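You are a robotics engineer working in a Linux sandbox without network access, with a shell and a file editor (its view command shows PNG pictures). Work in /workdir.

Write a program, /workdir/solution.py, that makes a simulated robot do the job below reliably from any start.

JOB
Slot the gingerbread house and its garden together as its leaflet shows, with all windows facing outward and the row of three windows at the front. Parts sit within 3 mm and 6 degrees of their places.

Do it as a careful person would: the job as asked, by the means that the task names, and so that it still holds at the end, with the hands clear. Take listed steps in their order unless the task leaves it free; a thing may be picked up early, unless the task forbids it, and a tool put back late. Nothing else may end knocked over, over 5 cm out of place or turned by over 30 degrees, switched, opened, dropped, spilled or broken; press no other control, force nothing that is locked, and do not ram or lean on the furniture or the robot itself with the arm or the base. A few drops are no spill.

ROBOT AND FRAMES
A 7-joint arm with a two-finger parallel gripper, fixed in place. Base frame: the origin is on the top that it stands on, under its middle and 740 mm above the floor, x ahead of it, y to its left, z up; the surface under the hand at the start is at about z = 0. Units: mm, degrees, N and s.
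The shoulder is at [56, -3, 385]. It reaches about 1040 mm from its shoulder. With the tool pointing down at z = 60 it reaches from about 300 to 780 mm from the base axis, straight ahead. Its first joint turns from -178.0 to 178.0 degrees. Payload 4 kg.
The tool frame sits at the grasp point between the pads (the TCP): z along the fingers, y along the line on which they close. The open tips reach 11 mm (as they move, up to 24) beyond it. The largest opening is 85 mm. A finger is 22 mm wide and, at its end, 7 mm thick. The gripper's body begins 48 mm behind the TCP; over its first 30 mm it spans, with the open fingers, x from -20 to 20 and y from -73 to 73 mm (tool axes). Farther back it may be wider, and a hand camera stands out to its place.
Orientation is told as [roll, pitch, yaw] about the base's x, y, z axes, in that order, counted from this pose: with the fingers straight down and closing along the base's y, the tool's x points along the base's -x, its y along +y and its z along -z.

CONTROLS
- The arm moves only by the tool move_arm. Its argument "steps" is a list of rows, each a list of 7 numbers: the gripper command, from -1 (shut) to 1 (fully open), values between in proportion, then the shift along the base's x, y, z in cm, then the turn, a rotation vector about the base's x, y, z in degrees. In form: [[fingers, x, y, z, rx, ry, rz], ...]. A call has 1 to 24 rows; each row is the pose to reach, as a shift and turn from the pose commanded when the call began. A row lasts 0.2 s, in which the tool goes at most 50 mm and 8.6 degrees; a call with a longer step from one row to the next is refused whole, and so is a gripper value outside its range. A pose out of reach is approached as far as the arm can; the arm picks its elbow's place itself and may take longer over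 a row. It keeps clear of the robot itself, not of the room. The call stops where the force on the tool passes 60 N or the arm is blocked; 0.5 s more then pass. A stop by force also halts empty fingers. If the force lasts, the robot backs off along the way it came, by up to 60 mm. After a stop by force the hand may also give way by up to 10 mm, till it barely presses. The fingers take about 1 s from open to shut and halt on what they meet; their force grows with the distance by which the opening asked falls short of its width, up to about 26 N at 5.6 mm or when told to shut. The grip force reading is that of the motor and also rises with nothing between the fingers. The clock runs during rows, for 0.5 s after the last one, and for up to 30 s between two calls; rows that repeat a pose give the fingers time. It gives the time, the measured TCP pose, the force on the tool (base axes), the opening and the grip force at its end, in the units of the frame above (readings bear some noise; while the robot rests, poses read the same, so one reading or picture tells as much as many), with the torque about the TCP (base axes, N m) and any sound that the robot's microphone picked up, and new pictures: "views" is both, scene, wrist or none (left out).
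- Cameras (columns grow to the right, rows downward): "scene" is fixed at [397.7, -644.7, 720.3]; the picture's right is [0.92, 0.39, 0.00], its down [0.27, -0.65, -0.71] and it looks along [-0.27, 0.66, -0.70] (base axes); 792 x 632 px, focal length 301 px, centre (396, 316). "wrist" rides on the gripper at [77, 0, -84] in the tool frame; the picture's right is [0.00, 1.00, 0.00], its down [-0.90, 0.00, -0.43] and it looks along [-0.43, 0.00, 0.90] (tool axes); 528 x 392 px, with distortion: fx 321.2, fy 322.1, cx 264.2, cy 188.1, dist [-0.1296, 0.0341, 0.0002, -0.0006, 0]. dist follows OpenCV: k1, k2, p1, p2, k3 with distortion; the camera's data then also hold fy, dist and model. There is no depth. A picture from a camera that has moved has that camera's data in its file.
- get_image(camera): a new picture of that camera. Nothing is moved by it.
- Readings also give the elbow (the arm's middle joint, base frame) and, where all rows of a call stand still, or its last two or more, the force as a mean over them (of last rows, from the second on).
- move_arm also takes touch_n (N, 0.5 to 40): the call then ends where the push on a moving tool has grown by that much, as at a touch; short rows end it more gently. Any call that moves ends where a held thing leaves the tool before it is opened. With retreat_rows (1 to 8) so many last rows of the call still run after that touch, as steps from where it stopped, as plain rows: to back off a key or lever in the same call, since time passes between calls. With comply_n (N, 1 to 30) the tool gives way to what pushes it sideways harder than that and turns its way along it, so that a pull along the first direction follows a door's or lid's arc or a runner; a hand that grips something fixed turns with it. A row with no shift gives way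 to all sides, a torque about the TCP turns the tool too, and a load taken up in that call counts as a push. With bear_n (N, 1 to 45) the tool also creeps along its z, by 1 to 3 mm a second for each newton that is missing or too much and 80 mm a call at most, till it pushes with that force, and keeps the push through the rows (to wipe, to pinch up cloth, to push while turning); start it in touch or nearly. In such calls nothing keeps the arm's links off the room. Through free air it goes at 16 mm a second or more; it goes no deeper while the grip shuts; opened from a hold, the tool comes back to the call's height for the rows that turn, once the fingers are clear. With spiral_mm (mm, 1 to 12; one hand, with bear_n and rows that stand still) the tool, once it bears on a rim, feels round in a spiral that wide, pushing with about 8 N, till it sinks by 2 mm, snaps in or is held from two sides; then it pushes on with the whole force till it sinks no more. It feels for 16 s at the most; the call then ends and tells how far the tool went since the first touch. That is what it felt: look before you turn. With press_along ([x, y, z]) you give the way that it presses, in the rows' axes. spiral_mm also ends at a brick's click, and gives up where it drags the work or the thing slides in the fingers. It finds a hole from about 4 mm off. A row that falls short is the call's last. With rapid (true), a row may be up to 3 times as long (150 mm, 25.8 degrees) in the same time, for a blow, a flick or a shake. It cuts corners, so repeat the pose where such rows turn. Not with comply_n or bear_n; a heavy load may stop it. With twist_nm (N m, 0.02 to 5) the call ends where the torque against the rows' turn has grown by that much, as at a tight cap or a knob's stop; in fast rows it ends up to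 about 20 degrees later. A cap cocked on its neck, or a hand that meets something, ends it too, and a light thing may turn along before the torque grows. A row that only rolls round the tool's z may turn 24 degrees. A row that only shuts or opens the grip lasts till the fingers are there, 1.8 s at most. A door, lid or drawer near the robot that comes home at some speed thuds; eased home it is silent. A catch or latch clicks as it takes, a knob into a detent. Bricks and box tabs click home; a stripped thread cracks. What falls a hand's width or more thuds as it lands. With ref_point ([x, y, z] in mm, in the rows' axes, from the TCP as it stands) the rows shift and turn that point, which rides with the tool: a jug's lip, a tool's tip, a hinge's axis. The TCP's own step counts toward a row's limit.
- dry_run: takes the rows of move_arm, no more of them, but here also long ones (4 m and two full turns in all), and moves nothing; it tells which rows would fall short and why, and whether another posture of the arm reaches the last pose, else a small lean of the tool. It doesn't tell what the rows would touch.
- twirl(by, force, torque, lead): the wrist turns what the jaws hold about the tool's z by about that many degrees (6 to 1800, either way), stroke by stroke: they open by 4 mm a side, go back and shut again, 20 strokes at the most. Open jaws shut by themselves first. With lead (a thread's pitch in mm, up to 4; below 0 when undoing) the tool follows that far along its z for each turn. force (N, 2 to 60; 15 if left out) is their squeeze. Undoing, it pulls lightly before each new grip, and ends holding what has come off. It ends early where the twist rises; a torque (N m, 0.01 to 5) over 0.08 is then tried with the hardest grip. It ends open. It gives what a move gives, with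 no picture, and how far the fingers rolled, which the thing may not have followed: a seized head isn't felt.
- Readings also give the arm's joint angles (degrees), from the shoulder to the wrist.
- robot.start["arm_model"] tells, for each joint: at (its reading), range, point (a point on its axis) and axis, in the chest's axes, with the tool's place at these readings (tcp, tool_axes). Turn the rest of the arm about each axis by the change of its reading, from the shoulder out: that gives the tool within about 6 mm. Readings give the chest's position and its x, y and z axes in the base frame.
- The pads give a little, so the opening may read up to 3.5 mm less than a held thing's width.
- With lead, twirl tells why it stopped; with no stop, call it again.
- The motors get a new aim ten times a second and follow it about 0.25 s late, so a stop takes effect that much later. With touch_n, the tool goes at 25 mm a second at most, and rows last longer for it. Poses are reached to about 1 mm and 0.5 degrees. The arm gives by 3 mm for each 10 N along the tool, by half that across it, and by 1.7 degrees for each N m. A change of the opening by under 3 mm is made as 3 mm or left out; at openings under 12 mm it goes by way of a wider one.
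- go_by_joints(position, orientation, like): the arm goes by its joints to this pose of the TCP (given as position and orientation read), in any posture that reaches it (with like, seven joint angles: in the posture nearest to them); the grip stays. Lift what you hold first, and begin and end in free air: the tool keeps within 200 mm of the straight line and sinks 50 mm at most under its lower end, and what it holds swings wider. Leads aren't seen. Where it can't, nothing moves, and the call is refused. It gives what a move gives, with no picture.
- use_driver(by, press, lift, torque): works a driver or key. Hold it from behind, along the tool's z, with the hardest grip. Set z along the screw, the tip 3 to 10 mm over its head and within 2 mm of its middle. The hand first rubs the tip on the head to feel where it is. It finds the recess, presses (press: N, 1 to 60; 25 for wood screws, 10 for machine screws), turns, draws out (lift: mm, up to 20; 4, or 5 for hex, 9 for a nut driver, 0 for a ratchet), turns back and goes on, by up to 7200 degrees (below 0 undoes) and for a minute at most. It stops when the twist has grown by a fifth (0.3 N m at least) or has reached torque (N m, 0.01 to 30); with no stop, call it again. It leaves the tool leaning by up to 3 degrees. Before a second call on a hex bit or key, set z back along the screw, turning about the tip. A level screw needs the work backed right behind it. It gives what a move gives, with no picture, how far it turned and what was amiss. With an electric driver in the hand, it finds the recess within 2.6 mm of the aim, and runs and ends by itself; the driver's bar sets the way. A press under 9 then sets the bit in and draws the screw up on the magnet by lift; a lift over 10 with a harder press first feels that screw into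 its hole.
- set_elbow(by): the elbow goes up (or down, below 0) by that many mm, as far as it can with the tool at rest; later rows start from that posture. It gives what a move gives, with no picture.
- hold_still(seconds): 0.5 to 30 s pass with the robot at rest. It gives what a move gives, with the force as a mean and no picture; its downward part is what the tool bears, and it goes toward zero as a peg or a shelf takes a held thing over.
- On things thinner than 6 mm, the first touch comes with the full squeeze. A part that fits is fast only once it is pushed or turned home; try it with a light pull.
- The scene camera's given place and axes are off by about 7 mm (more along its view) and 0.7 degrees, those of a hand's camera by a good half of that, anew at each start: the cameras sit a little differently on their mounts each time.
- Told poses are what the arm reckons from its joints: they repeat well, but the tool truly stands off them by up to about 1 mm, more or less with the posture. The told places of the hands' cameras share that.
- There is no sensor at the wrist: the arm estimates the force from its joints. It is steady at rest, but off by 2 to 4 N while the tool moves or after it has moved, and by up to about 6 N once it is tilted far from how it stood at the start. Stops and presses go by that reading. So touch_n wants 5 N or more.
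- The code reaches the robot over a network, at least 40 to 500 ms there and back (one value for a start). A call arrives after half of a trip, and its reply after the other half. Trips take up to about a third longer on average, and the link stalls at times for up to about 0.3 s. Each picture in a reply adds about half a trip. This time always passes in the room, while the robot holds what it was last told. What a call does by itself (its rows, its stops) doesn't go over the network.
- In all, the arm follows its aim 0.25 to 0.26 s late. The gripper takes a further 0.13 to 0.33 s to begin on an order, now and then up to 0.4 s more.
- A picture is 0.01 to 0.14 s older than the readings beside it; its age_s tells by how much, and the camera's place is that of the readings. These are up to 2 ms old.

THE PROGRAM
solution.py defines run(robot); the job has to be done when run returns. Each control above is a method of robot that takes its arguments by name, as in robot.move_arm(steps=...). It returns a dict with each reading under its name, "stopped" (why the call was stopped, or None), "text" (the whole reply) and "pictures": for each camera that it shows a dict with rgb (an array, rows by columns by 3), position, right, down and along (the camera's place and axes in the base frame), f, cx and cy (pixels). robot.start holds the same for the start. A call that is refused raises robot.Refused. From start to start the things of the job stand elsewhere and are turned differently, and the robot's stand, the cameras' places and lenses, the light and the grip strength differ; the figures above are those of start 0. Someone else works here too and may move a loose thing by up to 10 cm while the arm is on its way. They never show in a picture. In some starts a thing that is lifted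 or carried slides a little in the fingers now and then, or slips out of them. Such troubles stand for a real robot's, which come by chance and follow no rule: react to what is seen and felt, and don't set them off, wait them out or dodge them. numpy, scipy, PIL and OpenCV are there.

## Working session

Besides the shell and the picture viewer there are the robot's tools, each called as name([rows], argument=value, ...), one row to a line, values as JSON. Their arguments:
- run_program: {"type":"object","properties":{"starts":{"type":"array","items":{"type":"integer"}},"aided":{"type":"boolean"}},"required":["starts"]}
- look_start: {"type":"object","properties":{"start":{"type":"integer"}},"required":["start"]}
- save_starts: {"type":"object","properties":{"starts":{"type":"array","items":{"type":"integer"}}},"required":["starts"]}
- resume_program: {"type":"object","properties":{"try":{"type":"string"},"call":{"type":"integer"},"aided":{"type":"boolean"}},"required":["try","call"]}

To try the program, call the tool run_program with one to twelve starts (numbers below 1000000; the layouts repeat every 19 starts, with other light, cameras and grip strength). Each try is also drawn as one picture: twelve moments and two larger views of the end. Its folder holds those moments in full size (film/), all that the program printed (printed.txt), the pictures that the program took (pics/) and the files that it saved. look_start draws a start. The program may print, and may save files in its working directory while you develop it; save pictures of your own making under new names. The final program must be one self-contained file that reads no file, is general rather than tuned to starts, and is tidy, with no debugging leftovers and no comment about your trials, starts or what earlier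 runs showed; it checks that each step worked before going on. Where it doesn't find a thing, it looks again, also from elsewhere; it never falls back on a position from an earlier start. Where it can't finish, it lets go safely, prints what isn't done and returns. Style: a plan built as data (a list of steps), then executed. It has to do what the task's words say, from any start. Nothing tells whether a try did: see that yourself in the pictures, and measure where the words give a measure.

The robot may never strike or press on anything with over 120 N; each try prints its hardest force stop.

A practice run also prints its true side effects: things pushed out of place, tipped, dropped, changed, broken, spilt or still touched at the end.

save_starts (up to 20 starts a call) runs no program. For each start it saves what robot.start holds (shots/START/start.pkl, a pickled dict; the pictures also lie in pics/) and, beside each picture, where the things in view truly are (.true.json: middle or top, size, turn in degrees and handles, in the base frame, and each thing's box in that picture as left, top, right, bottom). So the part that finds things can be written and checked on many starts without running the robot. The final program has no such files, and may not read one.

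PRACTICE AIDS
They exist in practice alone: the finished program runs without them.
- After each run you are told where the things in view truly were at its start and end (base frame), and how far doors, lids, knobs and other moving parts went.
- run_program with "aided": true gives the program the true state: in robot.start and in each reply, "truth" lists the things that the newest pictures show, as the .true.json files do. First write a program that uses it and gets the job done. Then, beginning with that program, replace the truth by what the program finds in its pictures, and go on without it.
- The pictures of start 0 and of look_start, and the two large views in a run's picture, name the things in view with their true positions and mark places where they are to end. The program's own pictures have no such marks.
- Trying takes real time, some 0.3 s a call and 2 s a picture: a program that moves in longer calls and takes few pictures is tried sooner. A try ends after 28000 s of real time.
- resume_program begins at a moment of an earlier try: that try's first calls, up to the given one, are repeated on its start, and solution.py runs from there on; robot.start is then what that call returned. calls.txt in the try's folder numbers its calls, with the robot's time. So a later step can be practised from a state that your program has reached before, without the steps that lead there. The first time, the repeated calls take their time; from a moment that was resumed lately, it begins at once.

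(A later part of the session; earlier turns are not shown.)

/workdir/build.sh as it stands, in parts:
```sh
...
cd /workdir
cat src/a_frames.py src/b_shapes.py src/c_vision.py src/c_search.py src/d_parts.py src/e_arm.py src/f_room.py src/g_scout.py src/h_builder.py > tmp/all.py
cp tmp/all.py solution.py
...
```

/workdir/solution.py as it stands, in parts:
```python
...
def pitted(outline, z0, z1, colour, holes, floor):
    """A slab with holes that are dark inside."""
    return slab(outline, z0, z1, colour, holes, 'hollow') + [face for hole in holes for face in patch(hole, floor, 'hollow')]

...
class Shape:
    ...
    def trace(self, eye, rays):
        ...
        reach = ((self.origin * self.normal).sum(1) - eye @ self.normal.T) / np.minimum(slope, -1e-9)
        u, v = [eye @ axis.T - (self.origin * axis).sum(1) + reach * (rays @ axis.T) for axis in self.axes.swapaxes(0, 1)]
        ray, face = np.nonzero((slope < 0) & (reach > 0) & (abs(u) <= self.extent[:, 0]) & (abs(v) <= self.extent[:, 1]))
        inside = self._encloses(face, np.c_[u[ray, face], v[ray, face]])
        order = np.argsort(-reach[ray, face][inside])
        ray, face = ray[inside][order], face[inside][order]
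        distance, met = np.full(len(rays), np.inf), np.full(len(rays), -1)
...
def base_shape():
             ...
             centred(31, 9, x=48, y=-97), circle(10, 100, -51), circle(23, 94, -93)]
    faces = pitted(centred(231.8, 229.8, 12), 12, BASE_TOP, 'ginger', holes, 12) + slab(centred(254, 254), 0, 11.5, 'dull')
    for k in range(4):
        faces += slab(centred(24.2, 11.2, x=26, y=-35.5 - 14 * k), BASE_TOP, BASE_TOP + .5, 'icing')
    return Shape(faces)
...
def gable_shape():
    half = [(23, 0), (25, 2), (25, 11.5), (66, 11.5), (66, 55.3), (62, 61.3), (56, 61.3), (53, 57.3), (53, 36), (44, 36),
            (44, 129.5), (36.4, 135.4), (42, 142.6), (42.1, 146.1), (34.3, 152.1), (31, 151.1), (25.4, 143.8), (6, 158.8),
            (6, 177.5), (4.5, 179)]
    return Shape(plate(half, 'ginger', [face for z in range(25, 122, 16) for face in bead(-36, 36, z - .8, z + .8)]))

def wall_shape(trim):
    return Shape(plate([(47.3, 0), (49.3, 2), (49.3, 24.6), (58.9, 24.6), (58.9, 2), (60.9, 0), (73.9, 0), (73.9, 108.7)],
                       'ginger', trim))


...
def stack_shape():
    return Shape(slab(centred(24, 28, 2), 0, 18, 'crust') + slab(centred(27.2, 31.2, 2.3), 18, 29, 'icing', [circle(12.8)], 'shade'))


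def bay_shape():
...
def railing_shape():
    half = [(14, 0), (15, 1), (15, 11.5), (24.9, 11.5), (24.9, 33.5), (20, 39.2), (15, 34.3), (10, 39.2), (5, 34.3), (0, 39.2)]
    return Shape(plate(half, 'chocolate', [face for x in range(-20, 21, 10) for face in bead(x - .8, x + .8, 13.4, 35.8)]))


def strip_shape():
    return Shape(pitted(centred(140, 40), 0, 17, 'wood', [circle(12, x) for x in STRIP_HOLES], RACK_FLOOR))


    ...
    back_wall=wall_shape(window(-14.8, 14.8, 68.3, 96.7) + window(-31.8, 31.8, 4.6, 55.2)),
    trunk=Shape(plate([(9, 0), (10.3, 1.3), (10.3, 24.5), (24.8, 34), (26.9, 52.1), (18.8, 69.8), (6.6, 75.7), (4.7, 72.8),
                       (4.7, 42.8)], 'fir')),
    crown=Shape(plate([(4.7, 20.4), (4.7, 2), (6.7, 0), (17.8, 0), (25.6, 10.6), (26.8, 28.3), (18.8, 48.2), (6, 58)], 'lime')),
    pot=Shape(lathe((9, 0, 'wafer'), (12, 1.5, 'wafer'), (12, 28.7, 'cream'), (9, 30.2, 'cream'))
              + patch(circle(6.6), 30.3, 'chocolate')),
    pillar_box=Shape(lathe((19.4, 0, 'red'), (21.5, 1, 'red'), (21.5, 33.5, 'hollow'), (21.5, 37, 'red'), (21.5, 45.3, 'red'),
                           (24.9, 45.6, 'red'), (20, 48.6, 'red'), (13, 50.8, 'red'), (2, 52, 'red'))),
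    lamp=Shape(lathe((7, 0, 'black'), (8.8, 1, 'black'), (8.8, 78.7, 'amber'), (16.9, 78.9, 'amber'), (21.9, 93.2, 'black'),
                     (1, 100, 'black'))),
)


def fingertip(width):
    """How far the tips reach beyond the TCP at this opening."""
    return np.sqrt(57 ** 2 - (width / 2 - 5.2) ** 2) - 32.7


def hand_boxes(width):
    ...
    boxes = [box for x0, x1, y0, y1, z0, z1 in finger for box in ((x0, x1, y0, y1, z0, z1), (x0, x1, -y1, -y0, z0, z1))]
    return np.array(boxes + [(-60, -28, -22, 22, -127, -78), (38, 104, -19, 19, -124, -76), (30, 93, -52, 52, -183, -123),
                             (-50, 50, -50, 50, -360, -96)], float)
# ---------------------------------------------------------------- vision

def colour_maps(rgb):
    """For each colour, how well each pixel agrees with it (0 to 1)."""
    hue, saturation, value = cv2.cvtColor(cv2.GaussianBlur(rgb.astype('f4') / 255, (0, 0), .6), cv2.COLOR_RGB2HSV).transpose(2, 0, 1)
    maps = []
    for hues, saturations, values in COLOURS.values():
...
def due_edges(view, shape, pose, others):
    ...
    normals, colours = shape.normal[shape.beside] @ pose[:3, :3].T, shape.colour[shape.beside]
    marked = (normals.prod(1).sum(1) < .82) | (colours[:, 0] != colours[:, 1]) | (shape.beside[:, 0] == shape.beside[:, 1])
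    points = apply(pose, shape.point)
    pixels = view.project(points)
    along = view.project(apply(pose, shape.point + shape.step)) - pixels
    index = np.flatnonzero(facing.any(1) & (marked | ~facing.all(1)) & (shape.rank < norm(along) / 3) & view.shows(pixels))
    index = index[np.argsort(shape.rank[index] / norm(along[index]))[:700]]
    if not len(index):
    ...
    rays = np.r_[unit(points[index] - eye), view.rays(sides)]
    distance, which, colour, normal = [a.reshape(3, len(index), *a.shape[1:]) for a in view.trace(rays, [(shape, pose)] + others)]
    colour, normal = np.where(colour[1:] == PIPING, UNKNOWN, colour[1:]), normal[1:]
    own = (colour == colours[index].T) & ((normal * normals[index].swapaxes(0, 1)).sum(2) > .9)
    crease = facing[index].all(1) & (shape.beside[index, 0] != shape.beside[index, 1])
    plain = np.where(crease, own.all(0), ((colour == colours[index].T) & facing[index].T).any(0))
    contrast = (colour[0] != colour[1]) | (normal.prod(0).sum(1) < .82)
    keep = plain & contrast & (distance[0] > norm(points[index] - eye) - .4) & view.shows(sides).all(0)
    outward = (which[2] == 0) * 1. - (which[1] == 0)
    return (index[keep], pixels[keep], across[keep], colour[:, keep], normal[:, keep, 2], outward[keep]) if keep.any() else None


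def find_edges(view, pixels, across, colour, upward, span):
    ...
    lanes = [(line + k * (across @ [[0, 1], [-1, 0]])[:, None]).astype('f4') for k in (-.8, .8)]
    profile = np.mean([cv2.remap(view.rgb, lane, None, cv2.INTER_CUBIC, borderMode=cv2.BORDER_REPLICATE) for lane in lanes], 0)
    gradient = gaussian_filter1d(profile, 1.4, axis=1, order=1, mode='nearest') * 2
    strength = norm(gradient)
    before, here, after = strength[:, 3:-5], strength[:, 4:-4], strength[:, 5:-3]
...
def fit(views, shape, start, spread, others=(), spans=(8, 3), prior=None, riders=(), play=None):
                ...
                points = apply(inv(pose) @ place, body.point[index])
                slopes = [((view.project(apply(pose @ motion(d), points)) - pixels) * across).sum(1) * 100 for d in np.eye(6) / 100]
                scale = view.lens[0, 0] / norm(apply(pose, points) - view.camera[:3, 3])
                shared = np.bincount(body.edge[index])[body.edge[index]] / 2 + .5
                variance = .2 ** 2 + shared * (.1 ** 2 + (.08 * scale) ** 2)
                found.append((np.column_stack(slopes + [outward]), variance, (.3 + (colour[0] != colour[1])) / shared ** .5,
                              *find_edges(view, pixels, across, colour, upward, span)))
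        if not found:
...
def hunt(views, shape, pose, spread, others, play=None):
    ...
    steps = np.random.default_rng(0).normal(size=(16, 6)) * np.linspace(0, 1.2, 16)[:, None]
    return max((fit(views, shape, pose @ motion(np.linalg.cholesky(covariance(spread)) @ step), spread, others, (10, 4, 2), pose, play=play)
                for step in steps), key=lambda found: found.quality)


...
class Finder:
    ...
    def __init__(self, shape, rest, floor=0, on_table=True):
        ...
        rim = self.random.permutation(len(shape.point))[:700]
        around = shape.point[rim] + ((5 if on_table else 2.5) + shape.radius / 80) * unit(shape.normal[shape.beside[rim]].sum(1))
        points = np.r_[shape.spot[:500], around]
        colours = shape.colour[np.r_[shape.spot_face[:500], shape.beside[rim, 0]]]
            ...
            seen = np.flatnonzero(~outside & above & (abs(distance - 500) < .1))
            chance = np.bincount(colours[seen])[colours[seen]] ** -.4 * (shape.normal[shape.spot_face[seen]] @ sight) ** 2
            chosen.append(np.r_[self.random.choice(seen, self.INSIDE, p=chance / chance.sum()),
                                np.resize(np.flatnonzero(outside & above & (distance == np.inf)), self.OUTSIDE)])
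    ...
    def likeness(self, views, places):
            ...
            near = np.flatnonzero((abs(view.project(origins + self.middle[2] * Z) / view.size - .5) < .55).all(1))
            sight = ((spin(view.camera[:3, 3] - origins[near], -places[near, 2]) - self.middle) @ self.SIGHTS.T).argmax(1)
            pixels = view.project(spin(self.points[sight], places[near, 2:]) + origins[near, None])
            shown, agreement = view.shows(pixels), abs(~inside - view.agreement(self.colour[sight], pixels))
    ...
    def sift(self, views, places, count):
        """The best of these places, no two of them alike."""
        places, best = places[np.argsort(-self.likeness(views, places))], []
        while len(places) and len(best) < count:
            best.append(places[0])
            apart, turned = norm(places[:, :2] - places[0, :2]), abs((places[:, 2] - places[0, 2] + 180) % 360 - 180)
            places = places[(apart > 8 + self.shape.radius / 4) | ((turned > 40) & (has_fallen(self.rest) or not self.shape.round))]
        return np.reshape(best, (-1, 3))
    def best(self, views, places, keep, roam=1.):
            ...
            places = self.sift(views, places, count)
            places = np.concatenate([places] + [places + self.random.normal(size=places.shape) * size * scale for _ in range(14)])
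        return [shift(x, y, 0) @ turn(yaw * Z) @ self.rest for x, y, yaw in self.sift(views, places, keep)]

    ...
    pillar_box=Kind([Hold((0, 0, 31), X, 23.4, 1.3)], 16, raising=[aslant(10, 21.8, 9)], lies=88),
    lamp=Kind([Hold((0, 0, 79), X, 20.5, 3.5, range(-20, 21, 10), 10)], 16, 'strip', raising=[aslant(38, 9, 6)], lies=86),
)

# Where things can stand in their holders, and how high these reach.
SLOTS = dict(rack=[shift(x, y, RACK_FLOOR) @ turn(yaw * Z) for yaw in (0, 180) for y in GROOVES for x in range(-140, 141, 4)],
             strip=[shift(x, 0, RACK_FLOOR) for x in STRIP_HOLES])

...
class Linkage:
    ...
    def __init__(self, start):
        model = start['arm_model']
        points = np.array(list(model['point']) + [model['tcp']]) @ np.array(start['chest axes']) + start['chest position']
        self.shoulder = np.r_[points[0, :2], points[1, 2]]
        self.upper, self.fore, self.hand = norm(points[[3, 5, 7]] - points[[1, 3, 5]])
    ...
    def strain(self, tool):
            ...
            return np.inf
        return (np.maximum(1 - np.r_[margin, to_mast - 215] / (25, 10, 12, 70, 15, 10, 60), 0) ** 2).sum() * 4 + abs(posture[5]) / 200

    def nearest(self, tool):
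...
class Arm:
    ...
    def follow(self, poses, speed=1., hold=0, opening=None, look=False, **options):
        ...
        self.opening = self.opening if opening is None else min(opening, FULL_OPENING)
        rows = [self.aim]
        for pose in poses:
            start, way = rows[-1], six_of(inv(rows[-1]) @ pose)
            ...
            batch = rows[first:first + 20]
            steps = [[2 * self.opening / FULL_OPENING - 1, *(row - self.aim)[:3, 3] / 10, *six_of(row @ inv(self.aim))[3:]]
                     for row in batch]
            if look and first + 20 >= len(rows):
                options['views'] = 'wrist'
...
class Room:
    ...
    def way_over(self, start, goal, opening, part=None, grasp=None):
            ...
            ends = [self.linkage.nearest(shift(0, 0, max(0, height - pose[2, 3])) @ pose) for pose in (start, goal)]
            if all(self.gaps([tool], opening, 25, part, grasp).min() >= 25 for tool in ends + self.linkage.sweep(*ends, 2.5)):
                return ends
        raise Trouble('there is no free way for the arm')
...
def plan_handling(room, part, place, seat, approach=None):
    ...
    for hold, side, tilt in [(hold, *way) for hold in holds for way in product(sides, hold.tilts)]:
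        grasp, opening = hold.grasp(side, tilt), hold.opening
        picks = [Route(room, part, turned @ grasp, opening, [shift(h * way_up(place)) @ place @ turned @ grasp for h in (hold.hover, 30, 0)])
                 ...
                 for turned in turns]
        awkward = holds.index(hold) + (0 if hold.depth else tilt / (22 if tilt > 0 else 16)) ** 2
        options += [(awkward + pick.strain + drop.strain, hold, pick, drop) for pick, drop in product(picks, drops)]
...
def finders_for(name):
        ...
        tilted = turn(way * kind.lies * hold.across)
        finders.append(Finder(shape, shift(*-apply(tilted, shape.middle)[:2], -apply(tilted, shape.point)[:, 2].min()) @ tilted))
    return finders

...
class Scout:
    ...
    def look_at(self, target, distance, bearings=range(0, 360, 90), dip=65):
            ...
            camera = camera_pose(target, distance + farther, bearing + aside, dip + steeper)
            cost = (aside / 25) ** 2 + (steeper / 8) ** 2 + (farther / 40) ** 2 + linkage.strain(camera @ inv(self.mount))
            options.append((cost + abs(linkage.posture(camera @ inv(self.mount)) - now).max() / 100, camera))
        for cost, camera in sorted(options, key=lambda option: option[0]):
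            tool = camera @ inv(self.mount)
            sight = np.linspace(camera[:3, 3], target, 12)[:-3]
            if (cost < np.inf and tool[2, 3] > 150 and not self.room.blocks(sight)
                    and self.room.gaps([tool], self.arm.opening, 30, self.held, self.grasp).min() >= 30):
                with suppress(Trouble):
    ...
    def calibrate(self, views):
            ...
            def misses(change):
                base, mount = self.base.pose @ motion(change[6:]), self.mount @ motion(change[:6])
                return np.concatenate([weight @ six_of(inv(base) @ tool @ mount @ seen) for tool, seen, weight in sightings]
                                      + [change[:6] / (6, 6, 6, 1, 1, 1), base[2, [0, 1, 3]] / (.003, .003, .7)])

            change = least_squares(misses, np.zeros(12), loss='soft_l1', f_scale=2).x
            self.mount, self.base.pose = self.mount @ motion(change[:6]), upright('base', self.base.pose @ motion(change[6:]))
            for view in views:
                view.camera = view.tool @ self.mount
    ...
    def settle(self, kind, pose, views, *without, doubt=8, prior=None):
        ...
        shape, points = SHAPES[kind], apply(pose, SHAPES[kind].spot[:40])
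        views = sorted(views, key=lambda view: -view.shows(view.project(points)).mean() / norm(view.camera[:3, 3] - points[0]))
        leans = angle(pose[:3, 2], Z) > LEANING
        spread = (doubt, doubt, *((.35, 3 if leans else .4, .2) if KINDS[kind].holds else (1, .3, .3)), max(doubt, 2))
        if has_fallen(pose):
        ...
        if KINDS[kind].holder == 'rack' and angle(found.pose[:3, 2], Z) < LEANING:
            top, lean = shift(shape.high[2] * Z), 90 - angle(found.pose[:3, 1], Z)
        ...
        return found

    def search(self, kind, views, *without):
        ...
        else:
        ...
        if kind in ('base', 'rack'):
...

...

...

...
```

```bash
cd /workdir && cat > tmp/tidy.py <<'EOF'
exec(open('/workdir/tmp/sub.py').read())
B,S,V,D,E,F,G,H='b_shapes','c_search','c_vision','d_parts','e_arm','f_room','g_scout','h_builder'
sub(B,"""    return slab(outline, z0, z1, colour, holes, 'hollow') + [face for hole in holes for face in patch(hole, floor, 'hollow')]""",
"""    floors = [face for hole in holes for face in patch(hole, floor, 'hollow')]
    return slab(outline, z0, z1, colour, holes, 'hollow') + floors""")
sub(B,"""        u, v = [eye @ axis.T - (self.origin * axis).sum(1) + reach * (rays @ axis.T) for axis in self.axes.swapaxes(0, 1)]
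        ray, face = np.nonzero((slope < 0) & (reach > 0) & (abs(u) <= self.extent[:, 0]) & (abs(v) <= self.extent[:, 1]))
""","""        u, v = [eye @ axis.T - (self.origin * axis).sum(1) + reach * (rays @ axis.T)
                for axis in self.axes.swapaxes(0, 1)]
        within = (abs(u) <= self.extent[:, 0]) & (abs(v) <= self.extent[:, 1])
        ray, face = np.nonzero((slope < 0) & (reach > 0) & within)
""")
sub(B,"""    faces = pitted(centred(231.8, 229.8, 12), 12, BASE_TOP, 'ginger', holes, 12) + slab(centred(254, 254), 0, 11.5, 'dull')
""","""    faces = pitted(centred(231.8, 229.8, 12), 12, BASE_TOP, 'ginger', holes, 12)
    faces += slab(centred(254, 254), 0, 11.5, 'dull')
""")
between(B,"    half = [(23, 0), (25, 2)","    return Shape(plate(half, 'ginger'","""    half = [(23, 0), (25, 2), (25, 11.5), (66, 11.5), (66, 55.3), (62, 61.3), (56, 61.3), (53, 57.3), (53, 36),
            (44, 36), (44, 129.5), (36.4, 135.4), (42, 142.6), (42.1, 146.1), (34.3, 152.1), (31, 151.1),
            (25.4, 143.8), (6, 158.8), (6, 177.5), (4.5, 179)]
""")
sub(B,"""    return Shape(plate([(47.3, 0), (49.3, 2), (49.3, 24.6), (58.9, 24.6), (58.9, 2), (60.9, 0), (73.9, 0), (73.9, 108.7)],
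                       'ginger', trim))
""","""    half = [(47.3, 0), (49.3, 2), (49.3, 24.6), (58.9, 24.6), (58.9, 2), (60.9, 0), (73.9, 0), (73.9, 108.7)]
    return Shape(plate(half, 'ginger', trim))
""")
sub(B,"""    return Shape(slab(centred(24, 28, 2), 0, 18, 'crust') + slab(centred(27.2, 31.2, 2.3), 18, 29, 'icing', [circle(12.8)], 'shade'))
""","""    return Shape(slab(centred(24, 28, 2), 0, 18, 'crust')
                 + slab(centred(27.2, 31.2, 2.3), 18, 29, 'icing', [circle(12.8)], 'shade'))
""")
between(B,"    half = [(14, 0), (15, 1)","\n\ndef strip_shape","""    half = [(14, 0), (15, 1), (15, 11.5), (24.9, 11.5), (24.9, 33.5), (20, 39.2), (15, 34.3), (10, 39.2), (5, 34.3),
            (0, 39.2)]
    trim = [face for x in range(-20, 21, 10) for face in bead(x - .8, x + .8, 13.4, 35.8)]
    return Shape(plate(half, 'chocolate', trim))
""")
between(B,"    trunk=Shape(plate(","    pot=Shape(","""    trunk=Shape(plate([(9, 0), (10.3, 1.3), (10.3, 24.5), (24.8, 34), (26.9, 52.1), (18.8, 69.8), (6.6, 75.7),
                       (4.7, 72.8), (4.7, 42.8)], 'fir')),
    crown=Shape(plate([(4.7, 20.4), (4.7, 2), (6.7, 0), (17.8, 0), (25.6, 10.6), (26.8, 28.3), (18.8, 48.2),
                       (6, 58)], 'lime')),
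""")
between(B,"    pillar_box=Shape(",")\n\n\ndef fingertip","""    pillar_box=Shape(lathe((19.4, 0, 'red'), (21.5, 1, 'red'), (21.5, 33.5, 'hollow'), (21.5, 37, 'red'),
                           (21.5, 45.3, 'red'), (24.9, 45.6, 'red'), (20, 48.6, 'red'), (13, 50.8, 'red'),
                           (2, 52, 'red'))),
    lamp=Shape(lathe((7, 0, 'black'), (8.8, 1, 'black'), (8.8, 78.7, 'amber'), (16.9, 78.9, 'amber'),
                     (21.9, 93.2, 'black'), (1, 100, 'black'))),
""")
sub(B,"""    return np.array(boxes + [(-60, -28, -22, 22, -127, -78), (38, 104, -19, 19, -124, -76), (30, 93, -52, 52, -183, -123),
                             (-50, 50, -50, 50, -360, -96)], float)
""","""    return np.array(boxes + [(-60, -28, -22, 22, -127, -78), (38, 104, -19, 19, -124, -76),
                             (30, 93, -52, 52, -183, -123), (-50, 50, -50, 50, -360, -96)], float)


""")
# search
sub(S,"""        around = shape.point[rim] + ((5 if on_table else 2.5) + shape.radius / 80) * unit(shape.normal[shape.beside[rim]].sum(1))
""","""        margin = (5 if on_table else 2.5) + shape.radius / 80
        around = shape.point[rim] + margin * unit(shape.normal[shape.beside[rim]].sum(1))
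""")
sub(S,"""            chance = np.bincount(colours[seen])[colours[seen]] ** -.4 * (shape.normal[shape.spot_face[seen]] @ sight) ** 2
""","""            facing = shape.normal[shape.spot_face[seen]] @ sight
            chance = np.bincount(colours[seen])[colours[seen]] ** -.4 * facing ** 2
""")
sub(S,"""            sight = ((spin(view.camera[:3, 3] - origins[near], -places[near, 2]) - self.middle) @ self.SIGHTS.T).argmax(1)
""","""            eyes = spin(view.camera[:3, 3] - origins[near], -places[near, 2])
            sight = ((eyes - self.middle) @ self.SIGHTS.T).argmax(1)
""")
sub(S,"""        places, best = places[np.argsort(-self.likeness(views, places))], []
""","""        places, best = places[np.argsort(-self.likeness(views, places))], []
        yaw_matters = has_fallen(self.rest) or not self.shape.round
""")
sub(S,"((turned > 40) & (has_fallen(self.rest) or not self.shape.round))]","((turned > 40) & yaw_matters)]")
sub(S,"""            places = np.concatenate([places] + [places + self.random.normal(size=places.shape) * size * scale for _ in range(14)])
""","""            around = [places + self.random.normal(size=places.shape) * size * scale for _ in range(14)]
            places = np.concatenate([places] + around)
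""")
# vision
sub(V,"""    hue, saturation, value = cv2.cvtColor(cv2.GaussianBlur(rgb.astype('f4') / 255, (0, 0), .6), cv2.COLOR_RGB2HSV).transpose(2, 0, 1)
""","""    smooth = cv2.GaussianBlur(rgb.astype('f4') / 255, (0, 0), .6)
    hue, saturation, value = cv2.cvtColor(smooth, cv2.COLOR_RGB2HSV).transpose(2, 0, 1)
""")
sub(V,"""    marked = (normals.prod(1).sum(1) < .82) | (colours[:, 0] != colours[:, 1]) | (shape.beside[:, 0] == shape.beside[:, 1])
""","""    joined = shape.beside[:, 0] != shape.beside[:, 1]
    marked = (normals.prod(1).sum(1) < .82) | (colours[:, 0] != colours[:, 1]) | ~joined
""")
sub(V,"""    index = np.flatnonzero(facing.any(1) & (marked | ~facing.all(1)) & (shape.rank < norm(along) / 3) & view.shows(pixels))
""","""    distinct = facing.any(1) & (marked | ~facing.all(1))
    index = np.flatnonzero(distinct & (shape.rank < norm(along) / 3) & view.shows(pixels))
""")
sub(V,"""    distance, which, colour, normal = [a.reshape(3, len(index), *a.shape[1:]) for a in view.trace(rays, [(shape, pose)] + others)]
""","""    distance, which, colour, normal = [values.reshape(3, len(index), *values.shape[1:])
                                       for values in view.trace(rays, [(shape, pose)] + others)]
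""")
sub(V,"""    crease = facing[index].all(1) & (shape.beside[index, 0] != shape.beside[index, 1])
""","""    crease = facing[index].all(1) & joined[index]
""")
sub(V,"""    outward = (which[2] == 0) * 1. - (which[1] == 0)
    return (index[keep], pixels[keep], across[keep], colour[:, keep], normal[:, keep, 2], outward[keep]) if keep.any() else None
""","""    if not keep.any():
        return None
    outward = (which[2] == 0) * 1. - (which[1] == 0)
    return index[keep], pixels[keep], across[keep], colour[:, keep], normal[:, keep, 2], outward[keep]
""")
sub(V,"""    profile = np.mean([cv2.remap(view.rgb, lane, None, cv2.INTER_CUBIC, borderMode=cv2.BORDER_REPLICATE) for lane in lanes], 0)
""","""    profile = np.mean([cv2.remap(view.rgb, lane, None, cv2.INTER_CUBIC, borderMode=cv2.BORDER_REPLICATE)
                       for lane in lanes], 0)
""")
sub(V,"""                slopes = [((view.project(apply(pose @ motion(d), points)) - pixels) * across).sum(1) * 100 for d in np.eye(6) / 100]
""","""                slopes = [((view.project(apply(pose @ motion(d), points)) - pixels) * across).sum(1) * 100
                          for d in np.eye(6) / 100]
""")
sub(V,"""                found.append((np.column_stack(slopes + [outward]), variance, (.3 + (colour[0] != colour[1])) / shared ** .5,
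""","""                worth = (.3 + (colour[0] != colour[1])) / shared ** .5
                found.append((np.column_stack(slopes + [outward]), variance, worth,
""")
sub(V,"""    return max((fit(views, shape, pose @ motion(np.linalg.cholesky(covariance(spread)) @ step), spread, others, (10, 4, 2), pose, play=play)
                for step in steps), key=lambda found: found.quality)
""","""    starts = [pose @ motion(np.linalg.cholesky(covariance(spread)) @ step) for step in steps]
    return max((fit(views, shape, start, spread, others, (10, 4, 2), pose, play=play) for start in starts),
               key=lambda found: found.quality)
""")
# parts
sub(D,"""    lamp=Kind([Hold((0, 0, 79), X, 20.5, 3.5, range(-20, 21, 10), 10)], 16, 'strip', raising=[aslant(38, 9, 6)], lies=86),
""","""    lamp=Kind([Hold((0, 0, 79), X, 20.5, 3.5, range(-20, 21, 10), 10)], 16, 'strip',
              raising=[aslant(38, 9, 6)], lies=86),
""")
sub(D,"""# Where things can stand in their holders, and how high these reach.
SLOTS = dict(rack=[shift(x, y, RACK_FLOOR) @ turn(yaw * Z) for yaw in (0, 180) for y in GROOVES for x in range(-140, 141, 4)],
""","""# Where things can stand in their holders.
SLOTS = dict(rack=[shift(x, y, RACK_FLOOR) @ turn(yaw * Z)
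                   for yaw, y, x in product((0, 180), GROOVES, range(-140, 141, 4))],
""")
# arm
sub(E,"""        points = np.array(list(model['point']) + [model['tcp']]) @ np.array(start['chest axes']) + start['chest position']
""","""        points = np.array([*model['point'], model['tcp']]) @ np.array(start['chest axes']) + start['chest position']
""")
sub(E,"""        return (np.maximum(1 - np.r_[margin, to_mast - 215] / (25, 10, 12, 70, 15, 10, 60), 0) ** 2).sum() * 4 + abs(posture[5]) / 200
""","""        nearness = np.maximum(1 - np.r_[margin, to_mast - 215] / (25, 10, 12, 70, 15, 10, 60), 0)
        return (nearness ** 2).sum() * 4 + abs(posture[5]) / 200
""")
sub(E,"""            steps = [[2 * self.opening / FULL_OPENING - 1, *(row - self.aim)[:3, 3] / 10, *six_of(row @ inv(self.aim))[3:]]
                     for row in batch]
""","""            steps = [[fingers, *(row - self.aim)[:3, 3] / 10, *six_of(row @ inv(self.aim))[3:]] for row in batch]
""")
sub(E,"""        rows = [self.aim]
""","""        fingers, rows = 2 * self.opening / FULL_OPENING - 1, [self.aim]
""")
# room
sub(F,"""            if all(self.gaps([tool], opening, 25, part, grasp).min() >= 25 for tool in ends + self.linkage.sweep(*ends, 2.5)):
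""","""            way = ends + self.linkage.sweep(*ends, 2.5)
            if all(self.gaps([tool], opening, 25, part, grasp).min() >= 25 for tool in way):
""")
between(F,"        grasp, opening = hold.grasp(side, tilt), hold.opening","        awkward =","""        grasps = [turned @ hold.grasp(side, tilt) for turned in turns]
        ways = ([shift(height * way_up(place)) @ place for height in (hold.hover, 30, 0)],
                [seat @ shift(offset) for offset in approach + (0 * Z,)])
        picks, drops = [[Route(room, part, grasp, hold.opening, [pose @ grasp for pose in way]) for grasp in grasps]
                        for way in ways]
""")
# scout
sub(G,"""        finders.append(Finder(shape, shift(*-apply(tilted, shape.middle)[:2], -apply(tilted, shape.point)[:, 2].min()) @ tilted))
""","""        lowest = apply(tilted, shape.point)[:, 2].min()
        finders.append(Finder(shape, shift(*-apply(tilted, shape.middle)[:2], -lowest) @ tilted))
""")
between(G,"            cost = (aside / 25) ** 2 + (steeper / 8)","        for cost, camera in sorted","""            tool = camera @ inv(self.mount)
            cost = (aside / 25) ** 2 + (steeper / 8) ** 2 + (farther / 40) ** 2 + linkage.strain(tool)
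            options.append((cost + abs(linkage.posture(tool) - now).max() / 100, camera))
""")
sub(G,"""                return np.concatenate([weight @ six_of(inv(base) @ tool @ mount @ seen) for tool, seen, weight in sightings]
                                      + [change[:6] / (6, 6, 6, 1, 1, 1), base[2, [0, 1, 3]] / (.003, .003, .7)])
""","""                apart = [weight @ six_of(inv(base) @ tool @ mount @ seen) for tool, seen, weight in sightings]
                return np.concatenate(apart + [change[:6] / (6, 6, 6, 1, 1, 1), base[2, [0, 1, 3]] / (.003, .003, .7)])
""")
sub(G,"""            self.mount, self.base.pose = self.mount @ motion(change[:6]), upright('base', self.base.pose @ motion(change[6:]))
""","""            self.mount = self.mount @ motion(change[:6])
            self.base.pose = upright('base', self.base.pose @ motion(change[6:]))
""")
sub(G,"""        views = sorted(views, key=lambda view: -view.shows(view.project(points)).mean() / norm(view.camera[:3, 3] - points[0]))
""","""        views = sorted(views, key=lambda view: -view.shows(view.project(points)).mean()
                       / norm(view.camera[:3, 3] - points[0]))
""")
sub(G,"""            top, lean = shift(shape.high[2] * Z), 90 - angle(found.pose[:3, 1], Z)
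            found.pose = found.pose @ top @ turn(-lean * X) @ inv(top)      # a plate can't rest so: its top is what was seen
""","""            # A plate can't rest at a slight lean, so only the place of its top is kept.
            top, lean = shift(shape.high[2] * Z), 90 - angle(found.pose[:3, 1], Z)
            found.pose = found.pose @ top @ turn(-lean * X) @ inv(top)
""")
sub(G,'"""Fits for a thing of this kind that isn\'t known yet, the likeliest first. One that has been lost may be lying."""',
      '"""Fits for a thing of this kind that isn\'t known yet, the likeliest first. A lost one may be lying."""')
sub(G,"""            poses = finder.best(views, np.concatenate([finder.guesses(view, allowed) for view in views]), 12 if KINDS[kind].holds else 4)
""","""            places = np.concatenate([finder.guesses(view, allowed) for view in views])
            poses = finder.best(views, places, 12 if KINDS[kind].holds else 4)
""")
sub(G,"""            found = fit([view], thing.shape, thing.pose, (.7, 1, .7, 1, .5, 1), self.room.scene(thing), (6, 3, 2), prior)
""","""            spread = (.7, 1, .7, 1, .5, 1)
            found = fit([view], thing.shape, thing.pose, spread, self.room.scene(thing), (6, 3, 2), prior)
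""")
sub(G,"""                leaning = [self.settle(thing.kind, upright(thing.kind, thing.pose) @ shift(.7 * Z) @ turn(lean * X), [view], thing)
                           for lean in (-9, 9)]
""","""                foot = upright(thing.kind, thing.pose) @ shift(.7 * Z)
                leaning = [self.settle(thing.kind, foot @ turn(lean * X), [view], thing) for lean in (-9, 9)]
""")
# builder
sub(H,'"""Tell by its trim which way a part faces, and which of the walls it is. Returns whether the picture settles that."""',
      '"""Tell by its trim which way a part faces, and which wall it is. Returns whether the picture settles that."""')
sub(H,"""        twins = [twin for kind in KINDS[part.kind].trims for twin in self.room.all(kind) if twin not in self.placed.values()]
""","""        twins = [twin for kind in KINDS[part.kind].trims for twin in self.loose(kind)]
""")
sub(H,"""        parts = [part for part in self.room.all(step.kind) if part not in self.placed.values()]
""","""        parts = self.loose(step.kind)
""")
sub(H,"""    def handling(self, step, part, place):
""","""    def loose(self, kind):
        return [part for part in self.room.all(kind) if part not in self.placed.values()]

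    def handling(self, step, part, place):
""")
sub(H,'"""Set a part down anew, since no grasp suits both it and its seat: standing if that can be, else lying another way."""',
      '"""Set a part down anew, as no grasp suits both it and its seat: standing, or else lying another way."""')
sub(H,"""        poses = [shift(x, y, 0) @ turn((yaw + more) * Z) @ rest for x, y, yaw in places for more in range(0, turns, 180 if holder else 45)]
""","""        poses = [shift(x, y, 0) @ turn((yaw + more) * Z) @ rest
                 for x, y, yaw in places for more in range(0, turns, 180 if holder else 45)]
""")
sub(H,"""            self.descend(shift(15 * up) @ origin.pose @ shift(aside * Y) @ inv(part.pose) @ self.arm.aim, origin.pose, .15)
""","""            above = shift(15 * up) @ origin.pose @ shift(aside * Y)
            self.descend(above @ inv(part.pose) @ self.arm.aim, origin.pose, .15)
""")
sub(H,"""        base = fit([view], self.base.shape, self.base.pose, (1.5, 1.5, .5, .15, .15, .4), self.room.scene(self.base, *hosts),
                   (8, 3, 2), riders=[(host.shape, host.pose) for host in hosts])
""","""        base = fit([view], self.base.shape, self.base.pose, (1.5, 1.5, .5, .15, .15, .4),
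                   self.room.scene(self.base, *hosts), (8, 3, 2), riders=[(host.shape, host.pose) for host in hosts])
""")
sub(H,"""        hand = frame(part.shape.high[2] * Z, self.first_grasp[:3, 0], self.first_grasp[:3, 2]) @ shift(-fingertip(0) * Z)
""","""        tips = frame(part.shape.high[2] * Z, self.first_grasp[:3, 0], self.first_grasp[:3, 2])
        hand = tips @ shift(-fingertip(0) * Z)
""")
sub(H,"""    except Trouble as trouble:
        print('Not done:'""","""    except (Trouble, robot.Refused) as trouble:
        print('Not done:'""")
EOF
python tmp/tidy.py && awk 'length>120 {print FILENAME":"FNR": "$0}' src/*.py; ./build.sh; python -m pycodestyle --max-line-length=120 solution.py 2>&1 | head; grep -n -B3 "^# -----" solution.py
```

```text
python3.13: No module named pycodestyle
15-from scipy.optimize import least_squares
16-from scipy.spatial.transform import Rotation
17-
18:# ---------------------------------------------------------------- poses
--
101-    return motion(six_of(inv(tool_pose(reply)) @ frame(picture['position'], picture['right'], picture['along'])))
102-
103-
104:# ---------------------------------------------------------------- shapes
--
397-                             (30, 93, -52, 52, -183, -123), (-50, 50, -50, 50, -360, -96)], float)
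398-
399-
400:# ---------------------------------------------------------------- vision
--
621-               key=lambda found: found.quality)
622-
623-
624:# ---------------------------------------------------------------- finding things
--
732-        return [shift(x, y, 0) @ turn(yaw * Z) @ self.rest for x, y, yaw in self.sift(views, places, keep)]
733-
734-
735:# ---------------------------------------------------------------- the parts and the plan
--
870-]
871-
872-
873:# ---------------------------------------------------------------- the arm
--
1003-        return arrived
1004-
1005-
1006:# ---------------------------------------------------------------- the room
--
1141-    return best
1142-
1143-
1144:# ---------------------------------------------------------------- looking round
--
1415-                return
1416-        raise Missing(thing.kind)
1417-
1418:# ---------------------------------------------------------------- building
```

```bash
cd /workdir && printf '\n' >> src/g_scout.py && ./build.sh && sed -n 1410,1422p solution.py && diff -r tmp/src_ctx12a src | grep -c '^[<>]' && awk 'length>120' solution.py | wc -l && (time OMP_NUM_THREADS=1 python tmp/ev.py 030_start71) 2>&1 | tail -32
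```

```text
        for aside in (0, 18):
            views += self.look_round(aside)
            if thing.holder:
                self.relocate(thing.holder, views)
            if self.relocate(thing, views):
                return
        raise Missing(thing.kind)


# ---------------------------------------------------------------- building

STEPS = {step.name: step for step in PLAN}
STILL = (.2, .6, .2, .5, .2, .6)    # how far a part may be from where it was gripped, in the tool's axes
191
0
start71: leafl 85/70 leafl 60/49(23/44) rack 53/81 strip 83/83(17/67) gable 81/81 gable 82/80(16/64) front 79/80(70/80) back_ 85/76(51/66) roof 84/85 roof 84/80(22/61) lamp 88/82(2/45) trunk 77/87(17/71) crown 93/90 door 85/87(12/56) bay 97/89(23/49) raili 89/87 raili 88/84(49/77) pilla 95/73(36/37) stack 91/93 stack 88/90 pot 81/74 pot 75/75(36/44)  [394. -72.  83.] [131, 131, 36, 36, -55, -55, -130, -129, -129]
   plan: bay 4/30 door 1/0 gabl 1/20 gabl 2/30 back 2/10 fron 2/10 roof 2/20 roof 1/0 stac 1/10 stac 1/0 pot 2/-10 pot 2/0 trun 4/30 crow 4/20 rail 2/0 rail 2/0 pill 1/10 lamp 1/10 

real	0m35.135s
user	0m34.885s
sys	0m0.376s
```

```bash
cd /workdir && grep -n '#' solution.py | grep -v '# -----' ; grep -n "print(" solution.py; grep -n -i "truth\|open(\|pickle\|start [0-9]" solution.py
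```

```text
106:# Colours as ranges of hue (degrees), saturation and value.
128:PIPING, UNKNOWN = COLOUR_INDEX['piping'], len(COLOURS)     # piping is too thin for its edges to be found
479:    edges: float = 0            # share of the edges due in the pictures that are there
480:    colours: float = 0          # share of the surface that has its colour
481:    count: int = 0              # edge points due in the pictures
482:    spread: np.ndarray = None   # covariance of the pose, in the thing's own axes
689:                at_edge = np.clip(3 * table.mean(1, keepdims=True), .25, .8)    # the floor may show beside it
740:    point: tuple            # where the lowest corners of the pads come
741:    across: np.ndarray      # the line on which the fingers close
743:    bite: float             # how far the opening asked lies under the width: little, since biscuits dent
745:    play: float = 8         # how much wider the fingers are opened
746:    hover: float = 65       # how far above its grasp the tool stops to look
747:    force: float = 1.1      # the least grip force that keeps it from turning
748:    depth: float = None     # for a part that lies on its side: how far the pads reach past its axis towards the table
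765:    likeness: int = 1       # in how many turns about its upright axis it looks the same
766:    holder: str = None      # what it stands in, if not on the table
767:    squarish: bool = False  # whether it can be mistaken for itself turned by a quarter
768:    trims: tuple = ()       # where only the trim tells its front from its back: the kinds that share its outline
769:    raising: list = ()      # the holds by which it can be stood up after a fall
770:    lies: float = 90        # how far it is tilted where it lies
803:# Where things can stand in their holders.
815:    hosts: tuple = ()       # the earlier parts that carry it; without any, the base does
816:    marks: tuple = (14.3, 7.5)      # heights: the gate, where it is lined up, then those where its entry is checked
817:    way: tuple = ((0, 0, 45),)    # the points by which it comes to the gate
818:    span: float = 10        # how far its tabs or slots reach along x
819:    lean: float = 0         # how far it leans to the front as it goes in
820:    snug: float = 0         # if it sticks in its seat: the height below which it is in, to be pressed home from above
876:MAST = np.array([-65, 120])     # it stands on the robot's foot
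1012:    holder: object = None       # the rack, strip or base that it stands in
1031:        self.floor = self.TALLEST       # nothing unknown reaches above this
1099:    tools: list     # from above to the end
1118:    turned: np.ndarray = None   # the turn that leaves the part looking the same and suits its seat
1119:    grasp: np.ndarray = None    # the tool's pose on the part so turned
1151:LEANING = 4.5       # a thing that is tilted by more than this leans on something
1326:            # A plate can't rest at a slight lean, so only the place of its top is kept.
1422:STILL = (.2, .6, .2, .5, .2, .6)    # how far a part may be from where it was gripped, in the tool's axes
1461:    # taking a part
1647:    # putting it in
1451:                print(f'{step.name}: {trouble}')
1784:        print('Not done:', ', '.join(step.name for step in PLAN if step.name not in builder.placed), f'({trouble})')
```

```bash
cd /workdir && cp -r src tmp/src_ctx12b && cp solution.py tmp/solution_v1.py
```

```text
(no output)
```

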